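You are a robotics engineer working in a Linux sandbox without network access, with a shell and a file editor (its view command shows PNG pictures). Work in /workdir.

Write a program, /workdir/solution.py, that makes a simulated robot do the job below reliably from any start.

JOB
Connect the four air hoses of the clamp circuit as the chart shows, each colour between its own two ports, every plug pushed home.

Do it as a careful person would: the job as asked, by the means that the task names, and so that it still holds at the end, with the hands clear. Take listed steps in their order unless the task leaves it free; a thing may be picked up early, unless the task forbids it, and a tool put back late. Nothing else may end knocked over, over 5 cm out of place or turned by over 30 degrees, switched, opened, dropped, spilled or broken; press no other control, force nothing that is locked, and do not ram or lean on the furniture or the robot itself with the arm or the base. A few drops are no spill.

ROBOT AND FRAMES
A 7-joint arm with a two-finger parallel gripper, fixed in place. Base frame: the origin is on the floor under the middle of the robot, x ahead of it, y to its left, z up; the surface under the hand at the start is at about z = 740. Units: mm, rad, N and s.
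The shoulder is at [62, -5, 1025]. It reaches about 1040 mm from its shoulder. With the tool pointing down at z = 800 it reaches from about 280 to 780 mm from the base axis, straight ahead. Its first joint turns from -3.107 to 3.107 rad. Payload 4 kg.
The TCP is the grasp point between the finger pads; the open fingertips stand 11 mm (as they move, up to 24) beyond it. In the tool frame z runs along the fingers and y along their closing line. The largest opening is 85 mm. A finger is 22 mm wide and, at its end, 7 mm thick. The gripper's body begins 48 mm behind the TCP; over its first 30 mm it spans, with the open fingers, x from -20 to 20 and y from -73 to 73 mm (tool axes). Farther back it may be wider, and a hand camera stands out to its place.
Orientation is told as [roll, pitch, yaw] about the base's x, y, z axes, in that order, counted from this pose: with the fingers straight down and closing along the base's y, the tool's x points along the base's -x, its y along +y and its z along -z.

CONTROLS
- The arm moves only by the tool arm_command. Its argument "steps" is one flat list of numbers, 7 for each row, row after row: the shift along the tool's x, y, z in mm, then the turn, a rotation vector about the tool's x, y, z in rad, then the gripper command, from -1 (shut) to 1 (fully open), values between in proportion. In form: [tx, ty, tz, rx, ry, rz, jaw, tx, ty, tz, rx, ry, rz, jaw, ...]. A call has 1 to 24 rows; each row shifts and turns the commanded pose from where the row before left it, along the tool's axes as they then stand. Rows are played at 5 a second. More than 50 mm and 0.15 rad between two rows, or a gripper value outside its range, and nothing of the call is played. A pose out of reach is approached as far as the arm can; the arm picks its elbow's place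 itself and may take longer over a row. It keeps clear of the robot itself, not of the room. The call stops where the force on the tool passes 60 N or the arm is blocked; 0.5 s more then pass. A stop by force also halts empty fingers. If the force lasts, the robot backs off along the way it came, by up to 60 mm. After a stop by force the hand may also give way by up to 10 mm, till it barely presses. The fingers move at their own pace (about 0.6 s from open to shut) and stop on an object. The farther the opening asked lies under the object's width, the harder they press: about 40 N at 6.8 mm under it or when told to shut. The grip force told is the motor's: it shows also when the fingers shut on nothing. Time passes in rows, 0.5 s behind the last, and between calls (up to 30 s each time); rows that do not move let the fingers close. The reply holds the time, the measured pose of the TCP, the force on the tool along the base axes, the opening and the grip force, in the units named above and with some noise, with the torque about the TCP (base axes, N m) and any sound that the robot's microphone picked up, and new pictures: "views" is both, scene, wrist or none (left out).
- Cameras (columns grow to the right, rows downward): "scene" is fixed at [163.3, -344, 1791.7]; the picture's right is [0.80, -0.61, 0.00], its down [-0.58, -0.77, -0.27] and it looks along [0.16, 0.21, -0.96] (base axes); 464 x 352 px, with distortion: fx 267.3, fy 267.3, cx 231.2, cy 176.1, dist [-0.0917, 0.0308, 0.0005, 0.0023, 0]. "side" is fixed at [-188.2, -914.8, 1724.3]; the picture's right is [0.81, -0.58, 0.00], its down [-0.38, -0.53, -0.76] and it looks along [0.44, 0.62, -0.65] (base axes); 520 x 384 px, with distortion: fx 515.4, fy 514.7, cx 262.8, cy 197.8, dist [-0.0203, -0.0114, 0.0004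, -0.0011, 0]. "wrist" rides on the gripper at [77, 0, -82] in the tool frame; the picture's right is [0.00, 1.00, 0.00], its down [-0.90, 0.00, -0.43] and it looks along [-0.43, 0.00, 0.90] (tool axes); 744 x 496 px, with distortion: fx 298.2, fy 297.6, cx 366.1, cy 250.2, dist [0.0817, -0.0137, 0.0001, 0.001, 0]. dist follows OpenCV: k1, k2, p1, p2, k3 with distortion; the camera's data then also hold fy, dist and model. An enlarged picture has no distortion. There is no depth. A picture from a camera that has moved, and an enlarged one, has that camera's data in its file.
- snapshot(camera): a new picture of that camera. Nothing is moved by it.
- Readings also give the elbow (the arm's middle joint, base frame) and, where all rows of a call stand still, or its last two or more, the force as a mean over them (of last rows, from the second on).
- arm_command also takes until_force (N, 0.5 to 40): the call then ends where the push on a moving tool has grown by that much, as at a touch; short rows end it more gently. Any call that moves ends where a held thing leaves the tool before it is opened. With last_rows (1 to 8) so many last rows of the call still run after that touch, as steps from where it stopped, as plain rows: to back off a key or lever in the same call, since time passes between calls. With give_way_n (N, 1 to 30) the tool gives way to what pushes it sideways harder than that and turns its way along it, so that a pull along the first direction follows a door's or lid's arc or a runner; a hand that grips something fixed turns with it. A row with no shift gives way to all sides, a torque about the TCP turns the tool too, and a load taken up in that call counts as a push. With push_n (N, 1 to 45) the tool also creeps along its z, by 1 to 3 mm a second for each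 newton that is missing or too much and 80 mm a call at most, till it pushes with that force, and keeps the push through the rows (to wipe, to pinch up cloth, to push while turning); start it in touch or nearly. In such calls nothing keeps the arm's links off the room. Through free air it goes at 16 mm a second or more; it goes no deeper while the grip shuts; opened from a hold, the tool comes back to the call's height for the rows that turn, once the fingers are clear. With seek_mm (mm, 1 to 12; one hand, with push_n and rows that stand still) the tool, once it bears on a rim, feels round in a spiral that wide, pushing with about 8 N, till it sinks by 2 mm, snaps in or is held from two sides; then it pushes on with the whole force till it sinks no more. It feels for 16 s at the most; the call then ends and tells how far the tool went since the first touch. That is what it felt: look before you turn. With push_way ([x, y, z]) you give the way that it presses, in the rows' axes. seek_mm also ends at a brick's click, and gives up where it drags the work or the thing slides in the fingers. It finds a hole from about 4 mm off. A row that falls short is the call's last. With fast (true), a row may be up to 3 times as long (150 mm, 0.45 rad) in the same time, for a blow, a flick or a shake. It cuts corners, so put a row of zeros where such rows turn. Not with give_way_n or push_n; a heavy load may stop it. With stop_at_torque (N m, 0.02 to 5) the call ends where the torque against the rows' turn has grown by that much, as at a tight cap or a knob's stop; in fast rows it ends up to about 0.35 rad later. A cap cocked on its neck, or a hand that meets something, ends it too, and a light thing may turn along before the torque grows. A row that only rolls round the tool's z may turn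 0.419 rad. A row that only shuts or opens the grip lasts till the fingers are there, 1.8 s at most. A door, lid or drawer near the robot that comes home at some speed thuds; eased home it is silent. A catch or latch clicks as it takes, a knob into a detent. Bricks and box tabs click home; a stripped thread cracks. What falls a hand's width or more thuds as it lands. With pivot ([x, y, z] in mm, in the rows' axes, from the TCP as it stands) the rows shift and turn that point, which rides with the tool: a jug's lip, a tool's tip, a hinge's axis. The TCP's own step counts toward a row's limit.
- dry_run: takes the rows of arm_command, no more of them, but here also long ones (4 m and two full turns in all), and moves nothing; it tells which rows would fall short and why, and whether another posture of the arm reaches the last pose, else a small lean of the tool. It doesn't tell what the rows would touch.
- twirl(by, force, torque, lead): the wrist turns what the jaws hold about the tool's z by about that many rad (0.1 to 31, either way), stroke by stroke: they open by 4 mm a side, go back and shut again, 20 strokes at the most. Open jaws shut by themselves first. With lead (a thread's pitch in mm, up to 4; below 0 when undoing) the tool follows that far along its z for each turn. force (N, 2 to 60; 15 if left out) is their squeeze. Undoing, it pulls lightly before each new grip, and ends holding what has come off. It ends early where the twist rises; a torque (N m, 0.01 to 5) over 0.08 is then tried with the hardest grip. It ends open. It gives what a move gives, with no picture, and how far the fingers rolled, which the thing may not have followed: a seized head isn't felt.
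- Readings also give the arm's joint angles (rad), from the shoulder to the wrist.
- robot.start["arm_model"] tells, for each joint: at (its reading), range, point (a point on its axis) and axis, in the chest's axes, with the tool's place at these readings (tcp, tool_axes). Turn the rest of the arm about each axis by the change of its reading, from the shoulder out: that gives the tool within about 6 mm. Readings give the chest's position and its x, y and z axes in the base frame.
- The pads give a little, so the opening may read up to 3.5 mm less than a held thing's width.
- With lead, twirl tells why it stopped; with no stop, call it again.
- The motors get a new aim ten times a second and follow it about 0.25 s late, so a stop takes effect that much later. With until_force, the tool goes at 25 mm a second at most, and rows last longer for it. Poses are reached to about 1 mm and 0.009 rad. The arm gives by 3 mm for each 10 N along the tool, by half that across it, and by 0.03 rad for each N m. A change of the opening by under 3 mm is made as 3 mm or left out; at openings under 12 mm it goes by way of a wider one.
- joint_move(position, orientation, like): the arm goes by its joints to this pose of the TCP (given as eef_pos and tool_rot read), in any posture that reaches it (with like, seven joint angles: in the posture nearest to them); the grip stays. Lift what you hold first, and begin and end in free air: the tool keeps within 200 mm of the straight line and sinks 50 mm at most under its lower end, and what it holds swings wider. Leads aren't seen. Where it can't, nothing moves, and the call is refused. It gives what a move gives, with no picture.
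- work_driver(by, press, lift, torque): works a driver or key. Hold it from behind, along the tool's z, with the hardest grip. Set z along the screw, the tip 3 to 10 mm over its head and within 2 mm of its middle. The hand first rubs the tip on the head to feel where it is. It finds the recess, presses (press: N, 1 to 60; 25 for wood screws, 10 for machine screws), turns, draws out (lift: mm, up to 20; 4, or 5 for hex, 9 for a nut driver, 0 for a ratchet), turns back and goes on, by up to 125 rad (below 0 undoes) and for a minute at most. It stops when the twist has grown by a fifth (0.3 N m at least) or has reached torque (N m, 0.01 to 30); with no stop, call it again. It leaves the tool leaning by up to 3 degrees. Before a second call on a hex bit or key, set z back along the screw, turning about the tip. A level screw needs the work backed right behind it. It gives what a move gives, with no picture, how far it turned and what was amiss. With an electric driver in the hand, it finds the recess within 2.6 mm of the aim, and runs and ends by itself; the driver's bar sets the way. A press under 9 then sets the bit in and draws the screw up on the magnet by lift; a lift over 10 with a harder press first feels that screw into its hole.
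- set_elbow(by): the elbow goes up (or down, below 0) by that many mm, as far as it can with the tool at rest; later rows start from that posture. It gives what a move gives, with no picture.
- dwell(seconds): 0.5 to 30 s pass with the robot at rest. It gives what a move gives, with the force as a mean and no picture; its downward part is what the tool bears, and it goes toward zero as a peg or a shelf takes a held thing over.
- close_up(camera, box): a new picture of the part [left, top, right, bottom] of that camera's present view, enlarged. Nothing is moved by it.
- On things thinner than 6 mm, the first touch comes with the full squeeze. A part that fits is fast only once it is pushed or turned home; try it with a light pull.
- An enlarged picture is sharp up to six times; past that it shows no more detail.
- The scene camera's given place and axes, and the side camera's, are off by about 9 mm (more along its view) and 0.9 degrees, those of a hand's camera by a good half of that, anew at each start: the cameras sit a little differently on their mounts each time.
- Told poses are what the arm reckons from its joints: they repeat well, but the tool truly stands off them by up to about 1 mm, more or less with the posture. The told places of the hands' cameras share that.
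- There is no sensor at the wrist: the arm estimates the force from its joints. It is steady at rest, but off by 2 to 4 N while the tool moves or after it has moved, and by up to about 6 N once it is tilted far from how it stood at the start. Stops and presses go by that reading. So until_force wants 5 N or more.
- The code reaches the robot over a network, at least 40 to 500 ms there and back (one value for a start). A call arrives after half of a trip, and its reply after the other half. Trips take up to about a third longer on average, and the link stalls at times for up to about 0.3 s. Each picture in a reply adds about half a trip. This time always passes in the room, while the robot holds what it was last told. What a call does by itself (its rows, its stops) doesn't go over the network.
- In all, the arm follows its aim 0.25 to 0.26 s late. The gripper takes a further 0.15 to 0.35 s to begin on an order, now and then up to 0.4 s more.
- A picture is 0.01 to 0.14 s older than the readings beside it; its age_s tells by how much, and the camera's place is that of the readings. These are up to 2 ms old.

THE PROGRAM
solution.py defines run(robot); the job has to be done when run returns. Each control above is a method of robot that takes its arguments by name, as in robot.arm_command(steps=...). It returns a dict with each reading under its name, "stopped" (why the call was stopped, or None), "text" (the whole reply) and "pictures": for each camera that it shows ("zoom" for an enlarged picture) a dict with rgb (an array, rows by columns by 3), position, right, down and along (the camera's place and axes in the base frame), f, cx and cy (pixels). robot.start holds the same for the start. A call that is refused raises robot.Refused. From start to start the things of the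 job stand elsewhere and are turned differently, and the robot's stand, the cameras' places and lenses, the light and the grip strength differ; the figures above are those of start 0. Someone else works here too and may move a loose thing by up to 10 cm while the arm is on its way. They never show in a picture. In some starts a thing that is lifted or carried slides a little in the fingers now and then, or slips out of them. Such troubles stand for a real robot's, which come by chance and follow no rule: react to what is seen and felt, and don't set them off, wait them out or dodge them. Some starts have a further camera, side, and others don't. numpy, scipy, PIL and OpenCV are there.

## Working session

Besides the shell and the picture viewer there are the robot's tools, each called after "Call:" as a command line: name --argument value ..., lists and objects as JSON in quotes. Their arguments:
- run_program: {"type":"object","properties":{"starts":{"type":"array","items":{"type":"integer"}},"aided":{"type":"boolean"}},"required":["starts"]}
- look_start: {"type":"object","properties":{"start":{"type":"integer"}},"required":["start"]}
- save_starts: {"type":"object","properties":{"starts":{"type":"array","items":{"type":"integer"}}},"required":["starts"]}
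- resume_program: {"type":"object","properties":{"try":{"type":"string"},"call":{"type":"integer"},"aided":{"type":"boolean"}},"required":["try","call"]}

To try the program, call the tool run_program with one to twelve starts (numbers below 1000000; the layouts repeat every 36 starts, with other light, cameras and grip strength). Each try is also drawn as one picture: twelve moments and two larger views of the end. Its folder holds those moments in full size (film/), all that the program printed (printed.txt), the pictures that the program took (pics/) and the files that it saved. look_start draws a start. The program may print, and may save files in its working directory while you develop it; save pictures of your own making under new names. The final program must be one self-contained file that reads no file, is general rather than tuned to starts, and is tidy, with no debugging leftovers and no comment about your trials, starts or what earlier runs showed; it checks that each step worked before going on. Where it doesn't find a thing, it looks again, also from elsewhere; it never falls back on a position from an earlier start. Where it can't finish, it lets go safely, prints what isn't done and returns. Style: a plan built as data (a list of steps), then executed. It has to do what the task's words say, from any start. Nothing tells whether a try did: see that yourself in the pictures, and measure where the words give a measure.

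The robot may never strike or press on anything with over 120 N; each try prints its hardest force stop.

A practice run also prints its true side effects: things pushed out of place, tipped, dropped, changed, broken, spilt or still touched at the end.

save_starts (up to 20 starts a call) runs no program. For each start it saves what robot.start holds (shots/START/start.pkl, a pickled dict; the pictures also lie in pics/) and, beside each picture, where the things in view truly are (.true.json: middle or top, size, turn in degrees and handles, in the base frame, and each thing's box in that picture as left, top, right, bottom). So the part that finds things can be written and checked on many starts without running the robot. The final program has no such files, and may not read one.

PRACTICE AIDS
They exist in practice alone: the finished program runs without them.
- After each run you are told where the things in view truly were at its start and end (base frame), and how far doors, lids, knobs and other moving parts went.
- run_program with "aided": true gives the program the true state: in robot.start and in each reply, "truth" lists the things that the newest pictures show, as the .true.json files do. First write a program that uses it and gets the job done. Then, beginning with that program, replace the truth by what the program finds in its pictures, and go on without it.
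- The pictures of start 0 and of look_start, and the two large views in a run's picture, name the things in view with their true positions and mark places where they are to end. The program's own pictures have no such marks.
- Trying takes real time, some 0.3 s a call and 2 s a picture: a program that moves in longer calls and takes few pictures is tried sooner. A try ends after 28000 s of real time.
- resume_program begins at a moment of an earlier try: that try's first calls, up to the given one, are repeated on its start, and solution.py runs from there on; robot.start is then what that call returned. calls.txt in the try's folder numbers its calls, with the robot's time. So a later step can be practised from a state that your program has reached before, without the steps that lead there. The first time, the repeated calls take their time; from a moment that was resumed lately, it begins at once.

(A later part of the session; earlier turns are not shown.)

```bash
cd /workdir && cat src/dev.py && cat build.sh ed.py show.sh tx.py t27.py && ls runs | tail -30
```

```text
# ================= development hooks =================
import pickle, time as _time
np.set_printoptions(precision=1, suppress=True, linewidth=200)
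LOG = open('log.txt', 'w') if __import__('os').path.basename(__import__('os').getcwd()) != 'workdir' else None
TXT = open('texts.txt', 'w') if LOG else None
def log(*a):
    if LOG: print(*a, file=LOG, flush=True)
class Spy:
    def __init__(s, r): s.r = r; s.start = r.start; s.Refused = r.Refused; s.n = 0; s.truth = []; s.pic = None; s.peak = 0
    def __getattr__(s, name):
        f = getattr(s.r, name)
        def call(**k):
            s.n += 1
            try: o = f(**k)
            except s.Refused as e:
                log(s.n, 'REFUSED', name, str(e)[:150]); raise
            if o.get('truth') is not None:
                t = o['truth']; s.truth = t['things'] if isinstance(t, dict) else t
            if name in ('close_up', 'snapshot'): s.pic = o['pictures']
            if LOG: print('#%d' % s.n, name, {a: b for a, b in k.items() if a != 'steps'}, len(k.get('steps', [])) // 7, o['text'].replace('\n', ' | '), file=TXT, flush=True)
            if o.get('contact_force'): s.peak = max(getattr(s, 'peak', 0), o['contact_force'][2])
            extra = [l for l in o['text'].split('\n') if l.startswith('heard')]
            if o.get('stopped') or (extra and extra != ['heard: snap']) or 'push_n' in k or VERBOSE[0]:
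                log('   #%d' % s.n, name, {a: b for a, b in k.items() if a in ('until_force', 'push_n', 'seek_mm')}, 'stopped:', (o.get('stopped') or '')[:70], extra, o.get('eef_pos'), 'F', o.get('contact_force'), 'w', o.get('grip_width'))
            return o
        return call
VERBOSE = [0]
def B(job, p): return carried(inverse(job.room.board), p)
def BP(job, p):
    q = p.moved(inverse(job.room.board)); return f"{q.middle} h{np.degrees(np.arctan2(q.axis[1], q.axis[0])):.0f} t{np.degrees(np.arcsin(q.axis[2])):.0f}"
def true_plugs(job, colour): return [x for x in job.arm.robot.truth if x['name'] == colour + ' hose plug']
def err(job, colour, p):
    t = true_plugs(job, colour)
    if not t: return ''
    x = min(t, key=lambda x: np.linalg.norm(p.middle - x['centre']))
    return f"err {p.at(1.5) - x['centre']} tilt {x['tilt']}"
def hook(cls, name, before=None, after=None):
    f = getattr(cls, name)
    def g(self, *a, **k):
        if before: before(self, *a, **k)
        try: r = f(self, *a, **k)
        except Trouble as e:
            log('   #%d TROUBLE in' % (self.arm.robot.n if hasattr(self, 'arm') else 0), name, e); raise
        if after: after(self, r, *a, **k)
        return r
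    setattr(cls, name, g)
def N(job): return '#%d %.0fs' % (job.arm.robot.n, job.arm.reading['time_s'])
hook(Job, 'measure_board', after=lambda j, r, *a: log(N(j), r, 'board', j.room.board[:3, 3], np.degrees(np.arctan2(j.room.board[1, 0], j.room.board[0, 0])).round(1), 'fix', j.arm.fix[:3, 3], {c: B(j, h)[:2].round() for c, h in j.hints.items()}))
def _loc(j, r, c, anchor):
    log(N(j), 'locate', c, [BP(j, p) + ' ' + err(j, c, p) for p in r[0]], 'others', len(j.room.loose))
    pickle.dump(dict(plugs=[p.__dict__ for p in r[0]], colour=c, q=j.arm.q, fix=j.arm.fix, hints=j.hints, loose=[p.__dict__ for p in j.room.loose], room={k: v for k, v in j.room.__dict__.items() if k != 'loose'}), open('loc%03d.pkl' % j.arm.robot.n, 'wb'))
hook(Job, 'locate', after=_loc)
def _mv(p, m, plugs):
    g = m.grasp; b = p.room.board[:3, :3].T @ -m.way[-1, :3, 2]
    log('  plan', m.port and '%s az %.0f' % (m.port, np.degrees(bearing(b))) or 'SHIFT', 'from', BP(p, g.plug), 'stub %.0f' % g.stub if g.stub else '', 'lean %.0f cost %.1f' % (np.degrees(np.arctan2(g.held.axis[0], g.held.axis[2])), g.cost), 'spot', m.spot and BP(p, m.spot))
hook(Planner, 'next_move', after=_mv)
hook(Job, 'pick', after=lambda j, r, *a: log(N(j), ' picked w', j.arm.reading['grip_width'], 'F', j.arm.force))
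def _held(j, r, c):
    if not r: return log(N(j), ' HIDDEN')
    p = j.held.moved(j.arm.tool_in(r))
    log(N(j), ' held', 'd', j.held.middle - j.taken.middle, 'taken', np.round(j.taken.middle, 2).tolist(), 'lean %.1f' % np.degrees(np.arctan2(j.held.axis[0], j.held.axis[2])), err(j, c, p))
hook(Job, 'look_at_held', after=_held)
def _seat0(j, c, port): VERBOSE[0] = SEAT_VERBOSE
def _seat1(j, r, *a): VERBOSE[0] = 0; log(N(j), ' seated')
SEAT_VERBOSE = 0
hook(Job, 'insert', before=_seat0, after=_seat1)
def _p0(j, *a): j.arm.robot.peak = 0
hook(Job, 'press', before=_p0, after=lambda j, r, *a: log(N(j), ' press', r[0], 'depth %.1f peak %.0f' % (r[1], j.arm.robot.peak)))
def _rec(j, c): VERBOSE[0] = 0
hook(Job, 'put_back', before=_rec)
def _ins(j, r, p):
    log(N(j), 'inspect', p.colour, r, [(B(j, x['centre']).round().tolist()) for x in true_plugs(j, p.colour)])
hook(Job, 'inspect', after=_ins)
hook(Job, 'read_chart', after=lambda j, r: log(N(j), 'chart', list(j.colours.values())))
_ho = height_over
def height_over(home, tints):
    r = _ho(home, tints); log('  height', r, [_ho(home, [t]) for t in tints] and np.array([_ho(home, [t]) for t in tints], float), np.array([np.degrees(np.arccos(unit(t.view.eye - home.middle)[2])) for t in tints]).round()); return r
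for _n in ('advance', 'carry', 'travel'): hook(Job, _n)
WATCH = 0
_move = Arm.move
def _watch(self, *way, **k):
    r = _move(self, *way, **k)
    if WATCH and k.get('touch') == SNAG and k.get('stride') == 28:
        self.robot.snapshot(camera='scene'); j = JOB[0]
        c = min((x for x in self.robot.truth if 'plug' in x['name']), key=lambda x: np.linalg.norm(self.tool[:3, 3] - x['centre']))['name']
        log('    leg', B(j, carried(self.tool, j.held.middle)).round(), 'az %.0f' % np.degrees(bearing(j.room.board[:3, :3].T @ -self.tool[:3, 2])), [(B(j, x['centre']).round().tolist(), x['tilt']) for x in self.robot.truth if x['name'] == c], self.force)
    return r
Arm.move = _watch
JOB = []
hook(Job, 'measure_board', before=lambda j, *a: JOB.append(j))
def resumed(robot, run_dir, loc, start):
    """A Job as it stood at a locate of an earlier try."""
    spy = Spy(robot); first = pickle.load(open(f'/workdir/shots/{start}/start.pkl', 'rb')); now = spy.start
    spy.start = first; job = Job(spy); spy.start = now
    d = pickle.load(open(f'/workdir/{run_dir}/loc{loc:03d}.pkl', 'rb'))
    job.room = Room.__new__(Room); job.room.__dict__.update(d['room']); job.room.loose = []
    job.arm.fix = d['fix']; job.hints = d.get('hints', {})
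    job.arm.reading = now if now.get('eef_pos') else spy.dwell(seconds=0.5)
    w = job.arm.reading['grip_width']; job.arm.opening = 0 if w < 18 else w
    JOB.append(job)
    return job
_run = run
def run(robot):
    spy = Spy(robot); t = _time.process_time()
    try: _run(spy)
    except Exception:
        import traceback; log(traceback.format_exc()[-900:]); print('CRASH, see log')
    for cam in ('scene', 'side'):
        try: spy.snapshot(camera=cam)
        except spy.Refused: pass
    log('calls', spy.n, 'cpu', round(_time.process_time() - t))
#!/bin/bash
# build.sh [dev]
cd /workdir
cat src/a_base.py src/b_board.py src/c_plugs.py src/d_room.py src/e_arm.py src/f_plan.py src/g_job.py > core.py
cp core.py solution.py
if [ -n "$1" ]; then cat src/$1.py >> solution.py; fi
python3 -c "import solution"
def sub(path, old, new):
    path='/workdir/src/'+path
    s=open(path).read(); assert s.count(old)==1,(path,old[:60],s.count(old)); open(path,'w').write(s.replace(old,new))
def cut(path, a, b, new):
    path='/workdir/src/'+path
    s=open(path).read(); assert s.count(a)==1,(a,s.count(a)); i=s.index(a); j=s.index(b,i); open(path,'w').write(s[:i]+new+s[j:])
#!/bin/bash
# show.sh dir : compact log
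grep -v -E "TROUBLE in (advance|travel)|  held | picked |  seated" $1/log.txt | sed -E 's/ +/ /g; s/\[ /[/g; s/ tilt 90//g; s/stopped: stopped in row/stop/; s/arm_command//' | cut -c1-${2:-170}
import sys,re,numpy as np
run,a,b=sys.argv[1],int(sys.argv[2]),int(sys.argv[3])
for l in open(f'runs/{run}/texts.txt'):
    m=re.match(r'#(\d+) (\w+)',l)
    if not m or not a<=int(m[1])<=b: continue
    g=lambda k:(re.search(k+r': (\[[^\]]*\]|[-\d.]+)',l) or [0,''])[1]
    if m[2] in('close_up','snapshot'): print(m[1],m[2]); continue
    print(m[1],m[2][:5],g('eef_pos'),g('tool_rot'),'F',g('contact_force'),'M',g('moment'),'w',g('grip_width'),g('gripper_force'),*re.findall(r'heard: \w+|stopped[^|]{0,50}',l))
from dv import *
import time,sys
np.set_printoptions(precision=0)
C={'yellow':('OUT','PUSH'),'blue':('AIR','P'),'green':('B','PULL'),'red':('A','IN')}
def BP(room,p):
    q=p.moved(inverse(room.board)); return f"{q.middle} h{np.degrees(bearing(q.axis)):.0f}"
for run in sys.argv[1:]:
    s=int(run.split('start')[1]); st=pickle.load(open(f'shots/{s%36}/start.pkl','rb')); J=Kinematics(st)
    for f in sorted(glob.glob(f'runs/{run}/loc*.pkl')):
        d=loadloc(f); n=int(f[-7:-4]); room=d['room']; c=d['colour']; pl=Planner(room,J,c,C[c])
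        if pl.anchor is None or not d['plugs']: continue
        t=time.time()
        try: m=pl.next_move(d['plugs'])
        except Trouble as e: print(run,n,c,BP(room,d['plugs'][0]),e); continue
        w=''
        if m.port:
            P=m.way[:,:3,3]+m.way[:,:3,:3]@m.grasp.held.middle
            az=np.unwrap([azimuth_of(T,m.grasp.held) for T in m.way]); b=np.unwrap([bearing(pl.anchor-p) for p in P]); phi=b-az-np.pi; phi-=phi[0]-wrap(phi[0])
            w='%s az %.0f phi %s'%(m.port,np.degrees(bearing(room.board[:3,:3].T@-m.way[-1,:3,2])),np.degrees(phi[9:-5:3]))
        print(run[4:],n,c[0],BP(room,m.grasp.plug),'stub %.0f lean %.0f'%(m.grasp.stub,np.degrees(np.arctan2(m.grasp.held.axis[0],m.grasp.held.axis[2]))),w or 'SHIFT '+BP(room,m.spot),'%.1fs'%(time.time()-t))
014_start1
015_start1
015_start14
015_start6
016_start1
016_start14
016_start6
017_start1
017_start12
017_start14
017_start18
017_start19
017_start6
018_start1
018_start14
018_start18
018_start6
019_start0
019_start12
019_start19
019_start2
020_start10
020_start11
020_start3
020_start4
020_start5
020_start7
020_start8
020_start9
021_start4
```

```bash
cd /workdir && cat src/b_board.py src/c_plugs.py
```

```text
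# ------------------------------------------------------------------ finding the board
def brass(view):
    """How brass-coloured each pixel is, from 0 to 1."""
    r, g, b = cv2.split(balanced(view.rgb))
    return ((np.minimum(r, 1.3 * g) - b) / (r + 20) / 0.45).clip(0, 1).astype(np.float32)


def ring_response(flat, grain):
    """Where a level map with this many mm a pixel shows a brass ring round a bore."""
    span = np.arange(-int(17 / grain), int(17 / grain) + 1) * grain
    x, y = np.meshgrid(span, span)
    radius = np.hypot(x, y)

    def mean(zone):
        return cv2.filter2D(flat, -1, (zone / zone.sum()).astype(np.float32))

    ring = (radius > 4.8) & (radius < 8.0)
    weakest = np.min([mean(ring & (side > 0)) for side in (x, -x, y, -y)], axis=0)
    return weakest - mean(radius < 3.2), mean((radius > 14) & (radius < 17))


def level_grid(middle, half, grain):
    span = np.arange(-half, half + grain / 2, grain)
    x, y = np.meshgrid(span, span)
    return np.stack([x, y, 0 * x], axis=-1) + middle


def ring_places(view, z):
    """Places at height z where the picture shows something like a port."""
    grid = level_grid(np.r_[view.eye[:2], z], 520, 1.0)
    bore, around = ring_response(sample(brass(view), view.pixels(grid)), 1.0)
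    score = bore - 0.5 * around
    peaks = (score == ndimage.maximum_filter(score, 15)) & (score > 0.12)
    return grid[peaks][np.argsort(-score[peaks])[:40], :2]


def match_board(places):
    """The board's pose that puts most ports on these places, and how many those are."""
    model = np.array([complex(*xy) for xy in PORTS.values()])
    seen = places[:, 0] + 1j * places[:, 1]
    best = (0, 0, None)
    for i, j in itertools.combinations(range(len(model)), 2):
        factors = (seen[None] - seen[:, None]) / (model[j] - model[i])
        for k, m in zip(*np.nonzero(np.abs(np.abs(factors) - 1) < 0.12)):
            off = np.abs((seen[k] + factors[k, m] * (model - model[i]))[:, None] - seen)
            hit = off.min(axis=1) < 6
            found = (hit.sum(), -off.min(axis=1)[hit].sum(), (model[hit], seen[off.argmin(axis=1)[hit]]))
            best = max(best, found, key=lambda f: f[:2])
    if best[0] < 2:
        return None, 0
    return board_pose(*best[2], BENCH_Z), best[0]


def board_pose(model, seen, z):
    """The level pose that takes model points to seen ones (both complex)."""
    angle = np.angle(np.sum((seen - seen.mean()) * np.conj(model - model.mean())))
    origin = seen.mean() - np.exp(1j * angle) * model.mean()
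    return pose(turn(angle * UP), [origin.real, origin.imag, z])


def bore_pixel(view, tint, port, within):
    """The pixel of the bore's middle within so many mm of this port, or None."""
    grain = 0.25
    grid = level_grid(port, within + 10, grain)
    pixels = view.pixels(grid)
    if not view.shows(view.pixels(level_grid(port, 8, 8))).all() or unit(view.eye - port)[2] < 0.3:
        return None
    flat = sample(tint, pixels)
    score = ring_response(flat, grain)[0] * (np.linalg.norm(grid - port, axis=-1) <= within)
    if score.max() < 0.3:
        return None
    middle = grid[np.unravel_index(score.argmax(), score.shape)]
    for _ in range(3):
        radius = np.linalg.norm(grid - middle, axis=-1)
        rim, bore = np.median(flat[(radius > 5) & (radius < 7.5)]), np.median(flat[radius < 2.5])
        weight = ((0.75 * rim + 0.25 * bore - flat) / (0.5 * (rim - bore) + 1e-6)).clip(0, 1) * (radius < 6)
        if not 25 < weight.sum() * grain ** 2 < 85:
            return None
        middle = np.tensordot(weight, grid, 2) / weight.sum()
    return view.pixels(middle)


def calibrate(views, board, joints):
    """The errors of the camera's mount and of the joints, the board's pose and the ports' places.

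    The views are corrected by it. Gives None if they do not agree."""
    model = np.array([(*xy, PORT_HEIGHT) for xy in PORTS.values()], float)
    tints, postures = [brass(view) for view in views], np.array([view.q for view in views])
    spread = np.repeat([33, 0.05, 0.02, 1e3, 1.0], [3, 3, 7, 4, model.size])

    def unpack(x):
        fix, placed = pose(turn(x[3:6]), x[:3]), board @ pose(turn(x[16] * UP), x[13:16])
        for view, stray in zip(views, joints.stray(postures, x[6:13])):
            view.camera = stray @ view.told @ fix
        return fix, placed, carried(placed, model + x[17:].reshape(-1, 3))

    def misses(x, sightings):
        ports = unpack(x)[2]
        return np.concatenate([(view.pixels(ports[list(seen)]) - list(seen.values())).ravel()
                               for view, seen in sightings] + [x / spread])

    x = np.zeros(len(spread))
    for within in (20, 8, 3):
        ports, sightings = unpack(x)[2], []
        for view, tint in zip(views, tints):
            pixels = [bore_pixel(view, tint, port, within) for port in ports]
            if seen := {i: pixel for i, pixel in enumerate(pixels) if pixel is not None}:
                sightings.append((view, seen))
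        if len(sightings) < 4:
            return None
        fit = least_squares(misses, x, loss="soft_l1", f_scale=0.4, x_scale="jac", args=(sightings,))
        x = fit.x
    errors = np.abs(fit.fun[:-len(x)])
    if len(errors) < 50 or np.median(errors) > 0.3:
        return None
    fix, placed, ports = unpack(x)
    return fix, x[6:13], placed, dict(zip(PORTS, ports))


# ------------------------------------------------------------------ finding plugs and hoses
class Plug:
    """The middle of a plug's sleeve and the axis towards its stem."""

    def __init__(self, middle, axis):
        self.middle, self.axis = np.array(middle, float), unit(axis)

    def at(self, along):
        return self.middle + np.multiply.outer(along, self.axis)

    def moved(self, T):
        return Plug(carried(T, self.middle), T[:3, :3] @ self.axis)

    def off(self, other):
        return (np.linalg.norm(self.middle - other.middle),
                np.arccos(np.clip(self.axis @ other.axis, -1, 1)))


def corners(box):
    return np.array(list(itertools.product(*box)), float)


def ramp(values, low, high):
    return ((values - low) / (high - low)).clip(0, 1)


class Tint:
    """One hose colour in one view.

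    share (0 to 1) says where it is, body also where other hoses cross it, and strength marks its edges."""

    def __init__(self, view, colour, board):
        self.view = view
        rgb = balanced(view.rgb)
        hue, saturation, value = cv2.split(cv2.cvtColor(cv2.GaussianBlur(rgb, (0, 0), 0.6), cv2.COLOR_RGB2HSV))
        off = (hue - HUES[colour] + 180) % 360 - 180
        if colour == "yellow":
            share = ramp(off, -8, -4) * ramp(off, 22, 14) * ramp(saturation, 0.35, 0.6)
            alike, strict = BRASS_PARTS, ramp(off + 25 * (saturation - 0.72), -3.5, -0.5)
        else:
            share = ramp(np.abs(off), 22, 12) * ramp(saturation, 0.25, 0.5)
            alike, strict = [SUPPLY] * (colour == "blue"), ramp(off + 25 * (saturation - 0.66), -3.5, -0.5)
        doubtful = np.zeros(hue.shape, np.uint8)
        for box in alike:
            points = carried(board, corners(box))
            if view.depth(points).max() > 10:
                cv2.fillConvexPoly(doubtful, cv2.convexHull(view.pixels(points).round().astype(np.int32)), 1)
        doubtful = cv2.dilate(doubtful, np.ones((5, 5), np.uint8)) > 0
        gate = np.where(doubtful, strict, 1) * ramp(value, 14, 30)
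        self.share = (share * gate).astype(np.float32)
        other = cv2.dilate(((saturation > 0.4) & (np.abs(off) > 30)).astype(np.uint8), np.ones((5, 5)))
        self.body = np.maximum(self.share, other * cv2.morphologyEx(self.share, cv2.MORPH_CLOSE, np.ones((13, 13))))
        pure = cv2.cvtColor(np.float32([[[HUES[colour], 1, 1]]]), cv2.COLOR_HSV2RGB)[0, 0]
        near = cv2.dilate(self.share, np.ones((5, 5), np.uint8))
        self.strength = ((rgb @ unit(pure - pure.mean())).clip(0) * np.where(doubtful, strict, near)).astype(np.float32)

    def ridge(self):
        """Pixels along the middle of the coloured lines."""
        thickness = cv2.distanceTransform((self.share > 0.5).astype(np.uint8), cv2.DIST_L2, cv2.DIST_MASK_PRECISE)
        rows, columns = np.nonzero((thickness >= cv2.dilate(thickness, np.ones((3, 3))) - 0.5) & (thickness > 0))
        return np.c_[columns, rows][::1 + len(rows) // 1500]

    def blobs(self, z):
        """The middles of patches that are as thick as a sleeve at about this height."""
        view = self.view
        solid = cv2.morphologyEx((self.body > 0.5).astype(np.uint8), cv2.MORPH_CLOSE, np.ones((2, 2), np.uint8))
        solid = np.roll(solid, (-1, -1), axis=(0, 1))
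        thickness = cv2.distanceTransform(solid, cv2.DIST_L2, cv2.DIST_MASK_PRECISE)
        rows, columns = np.nonzero(thickness > 1.5)
        depth = view.depth(view.at_height(np.c_[columns, rows], z))
        core = np.zeros(solid.shape, bool)
        core[rows, columns] = (depth > 0) & (thickness[rows, columns] * depth / view.f[0] > 4.2)
        labels, count = ndimage.label(ndimage.binary_dilation(core, iterations=2))
        return np.array(ndimage.center_of_mass(core, labels, range(1, count + 1))).reshape(-1, 2)[:, ::-1]


def outline(plug, eye):
    """Points on the sleeve's outline as seen from the eye, and points a little outside them."""
    to_eye = eye - plug.middle
    height = to_eye @ plug.axis
    front = across(plug.axis, unit(to_eye))
    side = np.cross(plug.axis, front)
    edge = np.arccos(min(1.0, RIB_RADIUS / max(to_eye @ front, 1e-6)))
    points, outwards = [], []
    for sign in (1, -1):
        spoke = np.cos(edge) * front + sign * np.sin(edge) * side
        points.append(plug.at(np.linspace(-11, 11, 12)) + RIB_RADIUS * spoke)
        outwards.append(np.tile(spoke, (12, 1)))
        angles = np.linspace(-1.15, 1.15, 11)[:, None] + np.pi * (sign * height > SLEEVE_HALF)
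        spokes = np.cos(angles) * front + np.sin(angles) * side
        rim = plug.at(sign * (SLEEVE_HALF - 0.15)) + RIM_RADIUS * spokes
        normal = unit(np.cross(np.cross(plug.axis, spokes), rim - eye))
        points.append(rim)
        outwards.append(normal * np.sign(np.sum(normal * (rim - plug.middle), axis=1))[:, None])
    return np.concatenate(points), np.concatenate(outwards)


def end_arcs(plug, eye):
    """Three arcs where the colour ends (at the stem, before and behind the ferrule) and their outward directions."""
    front = across(plug.axis, unit(eye - plug.middle))
    side = np.cross(plug.axis, front)
    height = (eye - plug.middle) @ plug.axis
    points = []
    for along, outer, inner, y in ((SLEEVE_HALF, SHOULDER_RADIUS, STEM_RADIUS, [-5, -4.2, -2, -1, 0, 1, 2, 4.2, 5]),
                                   (-SLEEVE_HALF, SHOULDER_RADIUS, FERRULE_RADIUS, np.linspace(-4, 4, 9)),
                                   (FERRULE_END, NECK_RADIUS, HOSE_RADIUS, np.linspace(-0.8, 0.8, 9))):
        y = np.array(y)[:, None]
        near = np.sqrt(outer ** 2 - y * y)
        if (height - along) * along > 0:
            near = np.where(np.abs(y) < inner, np.sqrt(np.abs(inner ** 2 - y * y)), -near)
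        points.append(plug.at(along) + y * side + near * front)
    return np.concatenate(points), np.repeat([plug.axis, -plug.axis, plug.axis], 9, axis=0)


def edges_near(plug, tint, reach, shape=outline):
    """The outline's points, their outward normals, the colour's edge beside each, and which have one."""
    view = tint.view
    points, outwards = shape(plug, view.eye)
    pixels = view.pixels(points)
    normals = unit(view.pixels(points + outwards) - pixels)
    scale = view.f[0] / max(view.depth(plug.middle), 20.0)
    width = max(1.0, 0.2 * scale)
    steps = np.arange(-max(reach * scale, 2.0), max(reach * scale, 2.0) + 0.1, width / 4)
    line = pixels[:, None] + steps[:, None] * normals[:, None]
    inner, outer = (sample(tint.strength, line + s * width * normals[:, None]) for s in (-1, 1))
    inside, outside = (sample(tint.share, line + s * 2 * width * normals[:, None]) for s in (-1, 1))
    drop = (inner - outer).clip(0) * (inside > 0.5) * (outside < 0.6)
    weight = (drop - 0.7 * drop.max(axis=1, keepdims=True)).clip(0)
    weight *= np.abs(steps - steps[drop.argmax(axis=1)][:, None]) < 1.5 * width
    offset = weight @ steps / weight.sum(axis=1).clip(1e-6)
    found = (drop.max(axis=1) > 3) & view.shows(pixels)
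    return points, normals, pixels + offset[:, None] * normals, found, np.abs(offset) / scale


def agreement(plug, tint):
    """The share of the sleeve's outline that lies on the colour's edges."""
    *_, found, off = edges_near(plug, tint, 1.5)
    return np.mean(found & (off < 0.8))


def fit_sleeve(plug, tints, reaches=(4, 2.5, 1.5, 1), level=False):
    """The plug moved onto the colour's edges, and the share of its outline that lies on them.

    With level it keeps its height and its slope."""
    free = np.array([1, 1, not level, 1, not level])
    for reach in reaches:
        seen = [(tint.view, *edges_near(plug, tint, reach)[:4]) for tint in tints]
        if sum(found.sum() for *_, found in seen) < 8:
            return plug, 0.0
        first = across(plug.axis)
        tilts = np.stack([first, np.cross(plug.axis, first)])

        def change(x, plug=plug, tilts=tilts):
            R = turn((free * x)[3:] @ tilts / 13)
            return pose(R, plug.middle + (free * x)[:3] - R @ plug.middle)

        def misses(x, plug=plug, seen=seen):
            T = change(x)
            parts = [np.sum((view.pixels(carried(T, points[found])) - edge[found]) * normals[found], axis=1)
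                     * view.depth(plug.middle) / view.f[0] for view, points, normals, edge, found in seen]
            return np.concatenate(parts + [x * 0.02])

        plug = plug.moved(change(least_squares(misses, np.zeros(5), loss="cauchy", f_scale=0.15 * reach,
                                               diff_step=1e-4, max_nfev=12).x))
    return plug, np.mean(sorted(agreement(plug, tint) for tint in tints)[-2:])


def best_axis(middle, tints):
    """The direction in which a sleeve about this middle best matches the coloured patches."""
    k = np.arange(300) + 0.5
    z = k / len(k)
    axes = np.c_[np.sqrt(1 - z * z) * np.cos(2.4 * k), np.sqrt(1 - z * z) * np.sin(2.4 * k), z]
    score = np.zeros(len(axes))
    for tint in tints:
        sight = unit(middle - tint.view.eye)
        plane = np.stack([across(sight), np.cross(sight, across(sight))])
        offsets = level_grid(np.zeros(3), 16, 1.0).reshape(-1, 3)[:, :2] @ plane
        cosine = np.abs(axes @ sight)[:, None]
        side = unit(np.cross(axes, sight))
        room = SLEEVE_RADIUS ** 2 - (side @ offsets.T) ** 2
        length = SLEEVE_HALF * np.sqrt(1 - cosine ** 2) + cosine * np.sqrt(room.clip(0))
        inside = (room > 0) & (np.abs(np.cross(side, sight) @ offsets.T) < length)
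        score += inside @ (sample(tint.body, tint.view.pixels(middle + offsets)) - 0.5)
    return axes[score.argmax()]


def hose_behind(plug, tints):
    """How much more hose shows behind the plug than before it, from -1 to 1."""
    along = np.linspace(26, 36, 6)
    votes = []
    for tint in tints:
        side = unit(np.cross(plug.axis, tint.view.eye - plug.middle))
        spread = np.multiply.outer(np.outer(1 + 0.25 * (along - 26), np.linspace(-1, 1, 7)), side)
        ends = [tint.view.pixels(plug.at(sign * along)[:, None] + spread) for sign in (-1, 1)]
        behind, before = (sample(tint.share, end).max(axis=1).mean() for end in ends)
        votes.append(behind - before)
    return np.mean(votes)


def crossing(eyes, rays):
    """The point nearest to these rays and how far it is from them."""
    squares = np.eye(3) - rays[:, :, None] * rays[:, None, :]
    point = np.linalg.solve(squares.sum(axis=0) + 1e-9 * np.eye(3), np.einsum("nij,nj->i", squares, eyes))
    return point, np.linalg.norm(np.einsum("nij,nj->ni", squares, point - eyes), axis=1).max()


def find_plugs(tints, board):
    """The plugs of one colour that at least two views agree on, best first."""
    bench = board[2, 3]
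    rays = [tint.view.rays(tint.blobs(bench + 10)) for tint in tints]
    guesses = []
    for i, j in itertools.combinations(range(len(tints)), 2):
        for a, b in itertools.product(rays[i], rays[j]):
            point, miss = crossing(np.array([tints[i].view.eye, tints[j].view.eye]), np.array([a, b]))
            x, y, z = carried(inverse(board), point)
            on_chart = x > CHART_FOOT[0] and CHART_SPAN[0] < y < CHART_SPAN[1]
            if miss < 4 and a @ b < 0.985 and -2 < z < 150 and not on_chart:
                guesses.append((miss, point))
    plugs, tried = [], []
    for _, point in sorted(guesses, key=lambda guess: guess[0])[:24]:
        if any(np.linalg.norm(point - other) < 4 for other in tried):
            continue
        tried.append(point)
        plug, quality = fit_sleeve(Plug(point, best_axis(point, tints)), tints)
        behind = hose_behind(plug, tints)
        if quality > 0.5 and plug.middle[2] > bench + 4:
            plug = Plug(plug.middle, plug.axis * (1 if behind >= 0 else -1))
            plug.quality, plug.sureness = quality, abs(behind)
            plugs.append(plug)
    kept = []
    for plug in sorted(plugs, key=lambda plug: -plug.quality):
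        if all(plug.off(other)[0] > 13 for other in kept):
            kept.append(plug)
    return kept


def thinned(points):
    """One of the points for each cube of 4 mm."""
    return points[np.unique(np.round(points / 4), axis=0, return_index=True)[1]]


def hose_points(tints, board):
    """Points that show the colour in all of the views."""
    shares = [(tint.view, cv2.GaussianBlur(tint.share, (0, 0), 1.5)) for tint in tints]
    clouds = [np.zeros((0, 3))]
    for tint in tints:
        if len(pixels := tint.ridge()):
            low, high = (tint.view.at_height(pixels, board[2, 3] + z) for z in (-5, 165))
            points = np.linspace(low, high, 170, axis=1)
            votes = np.min([sample(share, view.pixels(points)) for view, share in shares], axis=0)
            votes = ndimage.gaussian_filter1d(votes, 2, axis=1, mode="constant") * np.linspace(1, 0.9, 170)
            clouds.append(points[np.arange(len(points)), votes.argmax(axis=1)][votes.max(axis=1) > 0.35])
    return thinned(np.concatenate(clouds))


def stretches(cloud):
    """The middles and directions of the places where the points lie in a line."""
    found = []
    for point in cloud:
        near = cloud[np.linalg.norm(cloud - point, axis=1) < 14]
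        middle = near.mean(axis=0)
        if len(near) > 4 and all(np.linalg.norm(middle - other) > 12 for other, _ in found):
            _, spread, axes = np.linalg.svd(near - middle)
            if spread[1] < 0.25 * spread[0]:
                found.append((middle, axes[0]))
    return found


def measure_held(held, tool, tint):
    """The gripped plug in the tool frame from the ends of its sleeve, or None if they are not seen."""
    view, expected = tint.view, held.moved(tool)
    inward = np.cross([0, 1, 0], held.axis)
    spread = np.array([3.0, 1.0, 0.1])            # how far it may have slid along and across, and turned
    _, normals, edges, found, _ = edges_near(expected, tint, 7, end_arcs)
    usable = found.reshape(3, -1).sum(axis=1) >= 4
    if usable[0]:                                 # colour beside the front edge is a hose that crosses it
        steps = np.array([[[aside, -back] for back in range(4)] for aside in (-9.5, 9.5)])
        ways = np.array([normals[4, ::-1] * [-1, 1], normals[4]]) * view.f[0] / view.depth(expected.middle)
        usable[0] = sample(tint.share, np.median(edges[:9][found[:9]], axis=0) + steps @ ways).max() < 0.5

    def slid(x):
        return Plug(held.middle + x[0] * held.axis + x[1] * inward, held.axis + x[2] * inward)

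    def offsets(x, which):
        points = end_arcs(slid(x).moved(tool), view.eye)[0]
        return (np.sum((view.pixels(points) - edges) * normals, axis=1) * view.depth(points) / view.f[0])[which]

    def misses(x, which):
        off = offsets(x, which) / 0.15
        return np.r_[np.sign(off) * np.sqrt(2 * np.log1p(off * off / 2)), x / spread]

    best, least = None, 30.0
    for arcs in np.array([[1, 1, 1], [0, 1, 1], [1, 1, 0], [0, 1, 0]], bool):
        if usable[arcs].all():
            guess = [np.median(offsets(np.zeros(3), found & np.repeat([False, True, False], 9))), 0, 0]
            fit = least_squares(misses, guess, x_scale=spread, args=(found & np.repeat(arcs, 9),))
            cost = np.sum(fit.fun[-3:] ** 2) + 3 * np.median(fit.fun[:-3] ** 2) * arcs.sum() + 9 * np.sum(~arcs)
            if cost < least:
                best, least = slid(fit.x), cost
    return best


def height_over(home, tints):
    """How far a plug stands above its home, from the top of its sleeve; None if it is not there."""
    heights, covers = [], []
    for tint in tints:
        view = tint.view
        front = across(home.axis, unit(view.eye - home.middle))
        flank = home.at(np.linspace(-10, 6, 9))[:, None] + np.outer(np.arange(-5, 6), np.cross(home.axis, front))
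        covers.append(sample(tint.share, view.pixels(flank + 5 * front)).mean())
        points, _, edges, found, _ = (part[9:18] for part in edges_near(home.moved(pose(place=3 * UP)), tint, 5, end_arcs))
        if found.sum() > 4 and unit(view.eye - home.middle)[2] < 0.87:
            pixels = view.pixels(points)
            up = view.pixels(points + UP) - pixels
            heights.append(3 + np.median((np.sum((edges - pixels) * up, axis=1) / np.sum(up * up, axis=1))[found]))
    return np.quantile(heights or [0.0], 0.5, method="lower") if np.mean(sorted(covers)[-2:]) > 0.5 else None


def read_legend(view, board):
    """The colour of each line of the chart's legend, or None if the view does not show all four clearly."""
    slope = np.subtract(CHART_TOP, CHART_FOOT)
    plane = np.array([[0, 1, 0], unit([slope[0], 0, slope[1]])])
    patch, slips = (level_grid(np.zeros(3), half, 3.0)[..., :2].reshape(-1, 2) for half in (3, 21))
    places = np.array(list(LEGEND.values()))[:, None, None] + (slips[:, None] + patch * [4, 1]) @ plane
    pixels = view.pixels(carried(board, places))
    shares = {colour: sample(Tint(view, colour, board).share, pixels).mean(axis=-1) for colour in HUES}
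    score, colours = max((np.min([shares[colour][line] for line, colour in enumerate(colours)], axis=0).max(), colours)
                         for colours in itertools.permutations(HUES))
    return dict(zip(LEGEND, colours)) if score > 0.6 else None
```

```bash
cd /workdir && for s in 4 10; do echo == $s; ./show.sh runs/020_start$s 150 | head -90; done
```

```text
== 4
#18 45s True board [379.4 -380. 740.5] -45.0 fix [6.9 3.1 2.1] {'red': array([-90., 218.]), 'yellow': array([-56., -350.]), 'green': array([132., 244.
#28 69s locate yellow ['[-95.6 -338.1 7.5] h73 t0 err [-1. 0.4 1. ]', '[-15.7 -362.2 7.5] h74 t0 err [-1.6 0.8 1. ]'] others 1
 plan OUT az 105 from [-95.6 -338.1 7.5] h73 t0 lean 45 cost 0.6 spot [-15.3 -339.1 7.5] h-95 t0
#52 134s press False depth 0.1 peak 14
#61 144s press False depth 0.8 peak 14
#76 160s press True depth 12.2 peak 30
#87 183s locate yellow ['[9.2 -322.4 7.5] h-120 t0 err [-1.7 0.2 0. ] tilt 86'] others 1
 plan PUSH az -120 from [9.2 -322.4 7.5] h-120 t0 lean 55 cost 0.8 spot None
 #91 TROUBLE in pick the plug is not seen where it was
#101 216s locate yellow ['[11.3 -323.9 7.5] h-114 t0 err [-1.1 0.6 -1. ] tilt 84'] others 1
 plan PUSH az -120 from [11.3 -323.9 7.5] h-114 t0 lean 55 cost 1.8 spot None
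#121 259s press False depth -0.0 peak 14
#135 275s press True depth 12.6 peak 16
 #140  {} stop 9: the arm was blocked; the commanded pose is now the m [] [302.4, -537.1, 891.7] F [9.0, 5.4, -2.9] w 24.4
 #141 joint_move {} stopped: the arm was blocked; the commanded pose is now the measured one [] [283.0, -527.8, 855.7] F [16.6, 4.0, -6.4] w 24.0
 #141 TROUBLE in inspect the arm did not get where it was sent
 #143  {} stop 7: the arm was blocked; the commanded pose is now the m [] [298.1, -517.7, 888.8] F [7.8, 1.6, -6.7] w 24.0
 #144  {} stop 7: the arm was blocked; the commanded pose is now the m [] [281.4, -518.7, 853.4] F [17.6, 2.1, -6.2] w 24.0
 #145 joint_move {} stopped: the arm was blocked; the commanded pose is now the measured one [] [282.2, -521.5, 856.3] F [14.5, 4.1, -6.8] w 24.0
 #145 TROUBLE in inspect the arm did not get where it was sent
 #147  {} stop 7: the arm was blocked; the commanded pose is now the m [] [296.2, -511.7, 889.6] F [9.8, 0.5, -5.6] w 24.0
 #148  {} stop 6: the arm was blocked; the commanded pose is now the m [] [280.7, -516.2, 858.4] F [17.0, 5.0, -5.8] w 24.4
 #149 joint_move {} stopped: the arm was blocked; the commanded pose is now the measured one [] [280.4, -519.0, 856.0] F [13.7, 5.6, -6.5] w 24.0
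 #149 TROUBLE in inspect the arm did not get where it was sent
 #151  {} stop 7: the arm was blocked; the commanded pose is now the m [] [294.8, -509.0, 890.4] F [9.1, 1.4, -5.7] w 24.0
 #152  {} stop 6: the arm was blocked; the commanded pose is now the m [] [280.3, -514.4, 858.2] F [14.3, 3.4, -5.4] w 24.4
 #153 joint_move {} stopped: the arm was blocked; the commanded pose is now the measured one [] [281.1, -518.4, 860.9] F [11.2, 7.2, -7.2] w 24.0
 #153 TROUBLE in inspect the arm did not get where it was sent
 #155  {} stop 7: the arm was blocked; the commanded pose is now the m [] [294.0, -508.5, 890.7] F [9.0, 0.2, -7.3] w 24.4
 #156  {} stop 5: the arm was blocked; the commanded pose is now the m [] [281.7, -515.6, 863.6] F [10.4, 3.7, -6.9] w 24.0
 #157 joint_move {} stopped: the arm was blocked; the commanded pose is now the measured one [] [280.0, -517.4, 856.4] F [14.5, 7.9, -5.3] w 24.0
 #157 TROUBLE in inspect the arm did not get where it was sent
 #159  {} stop 7: the arm was blocked; the commanded pose is now the m [] [293.5, -508.1, 889.7] F [8.4, 0.7, -7.1] w 24.0
 #160  {} stop 5: the arm was blocked; the commanded pose is now the m [] [279.9, -514.5, 859.9] F [15.1, 3.7, -5.6] w 24.0
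 #161 joint_move {} stopped: the arm was blocked; the commanded pose is now the measured one [] [280.7, -517.5, 859.9] F [10.4, 6.1, -7.0] w 24.0
 #161 TROUBLE in inspect the arm did not get where it was sent
 #163  {} stop 7: the arm was blocked; the commanded pose is now the m [] [293.4, -507.2, 890.7] F [8.6, 0.8, -6.6] w 24.0
 #164  {} stop 5: the arm was blocked; the commanded pose is now the m [] [280.4, -514.4, 862.1] F [10.9, 2.7, -6.1] w 24.0
 #165 joint_move {} stopped: the arm was blocked; the commanded pose is now the measured one [] [279.9, -517.0, 860.0] F [12.5, 8.7, -6.8] w 24.0
 #165 TROUBLE in inspect the arm did not get where it was sent
 #167  {} stop 7: the arm was blocked; the commanded pose is now the m [] [293.3, -507.9, 891.0] F [9.5, 1.7, -5.7] w 24.4
 #168  {} stop 6: the arm was blocked; the commanded pose is now the m [] [281.6, -514.6, 865.0] F [10.9, 2.8, -5.6] w 24.0
 #169 joint_move {} stopped: the arm was blocked; the commanded pose is now the measured one [] [280.4, -517.8, 862.0] F [11.4, 7.5, -6.6] w 23.6
 #169 TROUBLE in inspect the arm did not get where it was sent
 #171  {} stop 7: the arm was blocked; the commanded pose is now the m [] [293.1, -507.8, 890.8] F [8.7, 1.1, -5.4] w 24.4
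 #172  {} stop 6: the arm was blocked; the commanded pose is now the m [] [280.5, -513.9, 861.0] F [13.3, 5.4, -4.3] w 24.0
 #173 joint_move {} stopped: the arm was blocked; the commanded pose is now the measured one [] [279.7, -517.3, 860.5] F [13.6, 7.1, -7.1] w 24.0
 #173 TROUBLE in inspect the arm did not get where it was sent
 #175  {} stop 7: the arm was blocked; the commanded pose is now the m [] [292.7, -507.9, 890.4] F [9.6, 1.8, -6.5] w 24.4
 #176  {} stop 5: the arm was blocked; the commanded pose is now the m [] [278.8, -514.3, 858.8] F [15.6, 4.9, -5.6] w 24.0
 #177 joint_move {} stopped: the arm was blocked; the commanded pose is now the measured one [] [281.1, -518.1, 862.0] F [11.1, 6.0, -6.9] w 24.0
 #177 TROUBLE in inspect the arm did not get where it was sent
 #179  {} stop 7: the arm was blocked; the commanded pose is now the m [] [293.0, -507.5, 890.8] F [7.8, 0.0, -5.1] w 24.4
 #180  {} stop 5: the arm was blocked; the commanded pose is now the m [] [279.1, -514.6, 860.5] F [16.0, 5.0, -7.4] w 24.0
 #181 joint_move {} stopped: the arm was blocked; the commanded pose is now the measured one [] [279.7, -517.2, 859.2] F [12.2, 7.1, -6.6] w 24.0
 #181 TROUBLE in inspect the arm did not get where it was sent
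 #183  {} stop 7: the arm was blocked; the commanded pose is now the m [] [292.9, -506.9, 890.6] F [7.1, 1.4, -6.2] w 24.4
 #184  {} stop 5: the arm was blocked; the commanded pose is now the m [] [282.4, -513.5, 867.5] F [9.7, 2.7, -5.5] w 24.0
 #185 joint_move {} stopped: the arm was blocked; the commanded pose is now the measured one [] [279.4, -516.9, 859.1] F [12.0, 7.8, -6.7] w 24.0
 #185 TROUBLE in inspect the arm did not get where it was sent
 #187  {} stop 7: the arm was blocked; the commanded pose is now the m [] [292.8, -507.5, 890.6] F [8.8, 1.6, -5.8] w 24.4
 #188  {} stop 5: the arm was blocked; the commanded pose is now the m [] [280.1, -513.7, 861.0] F [14.5, 4.5, -3.3] w 24.0
 #189 joint_move {} stopped: the arm was blocked; the commanded pose is now the measured one [] [280.3, -517.3, 861.5] F [10.3, 9.7, -4.4] w 23.6
 #189 TROUBLE in inspect the arm did not get where it was sent
 #191  {} stop 7: the arm was blocked; the commanded pose is now the m [] [292.7, -507.3, 891.2] F [8.1, 1.1, -5.5] w 24.4
 #192  {} stop 6: the arm was blocked; the commanded pose is now the m [] [278.4, -513.2, 858.2] F [15.5, 4.5, -5.0] w 24.0
 #193 joint_move {} stopped: the arm was blocked; the commanded pose is now the measured one [] [280.2, -517.8, 861.2] F [9.7, 7.3, -6.1] w 24.0
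 #193 TROUBLE in inspect the arm did not get where it was sent
 #195  {} stop 7: the arm was blocked; the commanded pose is now the m [] [292.2, -507.0, 890.4] F [7.9, -0.5, -6.2] w 24.4
 #196  {} stop 6: the arm was blocked; the commanded pose is now the m [] [278.6, -513.9, 860.3] F [14.9, 4.8, -5.0] w 24.0
 #197 joint_move {} stopped: the arm was blocked; the commanded pose is now the measured one [] [281.4, -517.3, 864.3] F [9.5, 8.2, -5.4] w 24.0
 #197 TROUBLE in inspect the arm did not get where it was sent
 #199  {} stop 7: the arm was blocked; the commanded pose is now the m [] [292.7, -507.2, 890.7] F [7.1, 1.2, -5.6] w 24.4
 #200  {} stop 5: the arm was blocked; the commanded pose is now the m [] [279.2, -513.9, 860.4] F [14.5, 4.7, -4.9] w 24.4
 #201 joint_move {} stopped: the arm was blocked; the commanded pose is now the measured one [] [281.1, -517.8, 863.9] F [9.6, 5.8, -6.5] w 24.0
 #201 TROUBLE in inspect the arm did not get where it was sent
 #203  {} stop 7: the arm was blocked; the commanded pose is now the m [] [291.9, -506.6, 890.2] F [9.6, 1.4, -4.9] w 24.4
 #204  {} stop 6: the arm was blocked; the commanded pose is now the m [] [278.7, -513.6, 859.6] F [15.5, 6.1, -5.5] w 24.0
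 #205 joint_move {} stopped: the arm was blocked; the commanded pose is now the measured one [] [280.4, -517.9, 861.8] F [10.6, 6.6, -7.9] w 24.0
 #205 TROUBLE in inspect the arm did not get where it was sent
 #207  {} stop 7: the arm was blocked; the commanded pose is now the m [] [292.4, -506.8, 890.7] F [7.3, 1.3, -6.9] w 24.4
 #208  {} stop 7: the force on the tool passed its limit at 66 N (the [] [288.2, -535.9, 845.1] F [6.8, 10.4, 0.0] w 23.6
 #209 joint_move {} stopped: the force on the tool passed its limit at 67 N (the readings are from [] [283.9, -538.1, 839.9] F [10.8, 9.9, -0.5] w 19.
 #209 TROUBLE in locate the arm did not get where it was sent
 #211  {} stop 8: the arm was blocked; the commanded pose is now the m [] [294.6, -523.7, 872.4] F [4.8, 1.7, -7.8] w 24.4
 #212  {} stop 9: the arm was blocked; the commanded pose is now the m [] [328.8, -473.3, 884.0] F [4.8, -5.7, -11.4] w 24.8
 #213 joint_move {} stopped: the arm was blocked; the commanded pose is now the measured one [] [335.4, -462.8, 879.3] F [4.4, -11.5, -16.7] w 24.8
 #213 TROUBLE in locate the arm did not get where it was sent
 #215  {} stop 5: the arm was blocked; the commanded pose is now the m [] [330.4, -466.5, 879.3] F [3.2, -10.4, -10.7] w 25.2
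 #216  {} stop 6: the arm was blocked; the commanded pose is now the m [] [337.6, -460.0, 878.1] F [4.1, -8.4, -14.2] w 25.2
== 10
#17 42s True board [437.4 49.3 741. ] -0.1 fix [9.1 -0.7 -0.3] {'red': array([-92., 261.]), 'yellow': array([-43., -320.]), 'green': array([82., 274.]
#26 64s locate yellow ['[-83.5 -329.3 7.5] h102 t0 err [-0.9 -0.4 1.5]', '[-1.4 -312.3 7.5] h101 t0 err [-0.8 -0.5 1.5]'] others 0
 plan OUT az 105 from [-83.5 -329.3 7.5] h102 t0 lean 45 cost 0.4 spot [0.5 -339.6 7.5] h-90 t0
#56 141s press True depth 13.7 peak 22
#68 166s locate yellow ['[25.4 -321.3 7.5] h-115 t0 err [-1.4 -0.3 0.5] tilt 84'] others 1
 plan PUSH az -60 from [25.4 -321.3 7.5] h-115 t0 lean 55 cost 2.0 spot None
#93 219s press True depth 13.1 peak 21
 #97  {} stop 7: the arm was blocked; the commanded pose is now the m [] [537.1, -80.5, 892.7] F [2.0, 5.3, -12.0] w 25.2
 #98  {} stop 11: the arm was blocked; the commanded pose is now the [] [509.2, -119.8, 872.5] F [2.0, 8.5, -10.1] w 24.8
 #99 joint_move {} stopped: the force on the tool passed its limit at 65 N (the readings are from [] [495.4, -120.7, 872.7] F [7.1, 12.3, -8.2] w 24.8
 #99 TROUBLE in inspect the arm did not get where it was sent
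 #102  {} stop 4: the arm was blocked; the commanded pose is now the m [] [490.2, -128.2, 877.8] F [0.7, -0.2, -4.2] w 25.6
 height -0.5014906272993556 [-0.5 0. -0. ] [46. 13. 50.]
 height -0.29116891551078483 [-0.3 0. -0.2] [49. 26. 36.]
#108 249s inspect yellow True [[1.0, -164.0, 69.0], [85.0, -99.0, 69.0]]
#114 262s locate blue ['[133.8 -311.7 7.5] h106 t0 err [-0.7 -1.1 1.5]', '[213.7 -287.8 7.5] h106 t0 err [-1.8 -1.4 1.5]'] others 0
 plan SHIFT from [133.8 -311.7 7.5] h106 t0 lean 90 cost 0.2 spot [115. -330. 7.5] h30 t0
#137 327s locate blue ['[165.4 -320.3 7.5] h54 t0 err [-0.9 -0. 1.5]', '[115.5 -329.6 7.5] h29 t0 err [-0.3 0.2 0.5] tilt 89'] others 0
 plan AIR az 165 from [115.5 -329.6 7.5] h29 t0 lean 35 cost 0.2 spot [99.4 271.3 7.5] h60 t0
#165 424s press True depth 13.1 peak 17
#176 447s locate blue ['[91.1 282.7 7.5] h90 t0 err [-0.1 -1.6 0.5] tilt 87'] others 2
 plan SHIFT from [92. 238.5 10.6] h92 t-5 stub 45 lean 90 cost 0.6 spot [-105. 255. 7.5] h150 t0
 #188  {'until_force': 8} stop 3: the force on the tool changed by as much as was aske [] [370.6, 282.6, 779.3] F [0.7, 0.5, 0.4] w 2.4
#197 508s locate blue ['[-101.7 241. 9.3] h162 t-7 err [-0.4 -1.1 2.1] tilt 84'] others 3
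 plan P az 135 from [-101.7 241. 9.3] h162 t-7 lean 45 cost 0.2 spot None
#222 562s press True depth 12.2 peak 18
 height -0.5087359025722296 [-0.5 0. 0.8] [52. 24. 36.]
 height -0.27470228158663 [-0.3 0. 0.4] [44. 16. 52.]
#233 585s inspect blue True [[12.0, 121.0, 69.0], [1.0, 1.0, 69.0]]
#241 604s locate green ['[40.8 272.8 7.5] h-87 t0 err [-0.3 -0.5 1.5]', '[124.4 277.1 7.5] h-85 t0 err [-0.7 -1.3 1.5]'] others 1
 plan B az -135 from [40.8 272.8 7.5] h-87 t0 lean 45 cost 0.8 spot [176.2 108.1 7.5] h50 t0
#272 688s press True depth 13.3 peak 21
#285 716s locate green ['[166.9 101.2 11. ] h10 t-20 err [-1.2 -1.5 0.5] tilt 70'] others 0
 plan PULL az -120 from [166.9 101.2 11. ] h10 t-20 lean 55 cost 1.2 spot None
#311 774s press True depth 13.4 peak 18
 height -0.8013708720365584 [-0.8 0. -0.7] [55. 23. 37.]
 height -0.6312160005896637 [-0.1 0. -0.6] [34. 26. 51.]
#322 797s inspect green True [[65.0, -25.0, 69.0], [85.0, -194.0, 69.0]]
#328 809s locate red ['[-129.7 280.7 7.5] h-118 t0 err [0.4 -1.1 1.5]', '[-55.7 242.2 7.5] h-117 t0 err [-0.6 -1.8 1.5]'] others 0
 plan IN az 120 from [-129.7 280.7 7.5] h-118 t0 lean 55 cost 1.5 spot [175.1 -109.6 7.5] h0 t0
#357 901s press True depth 13.0 peak 22
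#370 929s locate red ['[162. -114.8 7.5] h47 t0 err [-0.7 -0.7 0.5] tilt 86'] others 0
 plan SHIFT from [130.8 -155.9 16.4] h60 t-21 stub 53 lean 70 cost 2.5 spot [-105. -240. 7.5] h150 t0
#393 997s locate red ['[-79.7 -279.6 9.9] h-139 t-7 err [-1.8 -0.1 0.6] tilt 78'] others 0
 plan A az 60 from [-79.7 -279.6 9.9] h-139 t-7 lean 45 cost 0.8 spot None
#420 1062s press True depth 13.0 peak 27
 height -0.747811554906809 [1.4 0. -0.7] [52. 27. 33.]
 height -0.6490446437000061 [-0.2 0. -0.6] [44. 16. 53.]
#430 1082s inspect red True [[1.0, -109.0, 69.0], [65.0, 28.0, 69.0]]
 height 0.17127767905726232 [0. 0. 0.2] [46. 13. 50.]
 height -0.830567555093225 [-0.8 0. nan] [49. 26. 36.]
#436 1096s inspect yellow True [[1.0, -164.0, 69.0], [85.0, -99.0, 69.0]]
 height -0.44565401995383525 [-0.4 0. 0.8] [52. 24. 36.]
 height -0.3621981536015175 [0.1 0. -0.4] [44. 16. 51.]
#443 1114s inspect blue True [[12.0, 121.0, 69.0], [1.0, 1.0, 69.0]]
 height -0.8797470611513427 [-0.1 0. -0.9] [55. 23. 37.]
 height -0.2806864522177017 [0. 0. -0.3] [34. 26. 51.]
#449 1128s inspect green True [[65.0, -25.0, 69.0], [85.0, -194.0, 69.0]]
 height -0.9053642064584286 [1.4 0. -0.9] [52. 27. 32.]
 height -0.6209345953808603 [-0.1 0. -0.6] [44. 16. 53.]
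#455 1142s inspect red True [[1.0, -109.0, 69.0], [65.0, 28.0, 69.0]]
calls 458 cpu 58
```

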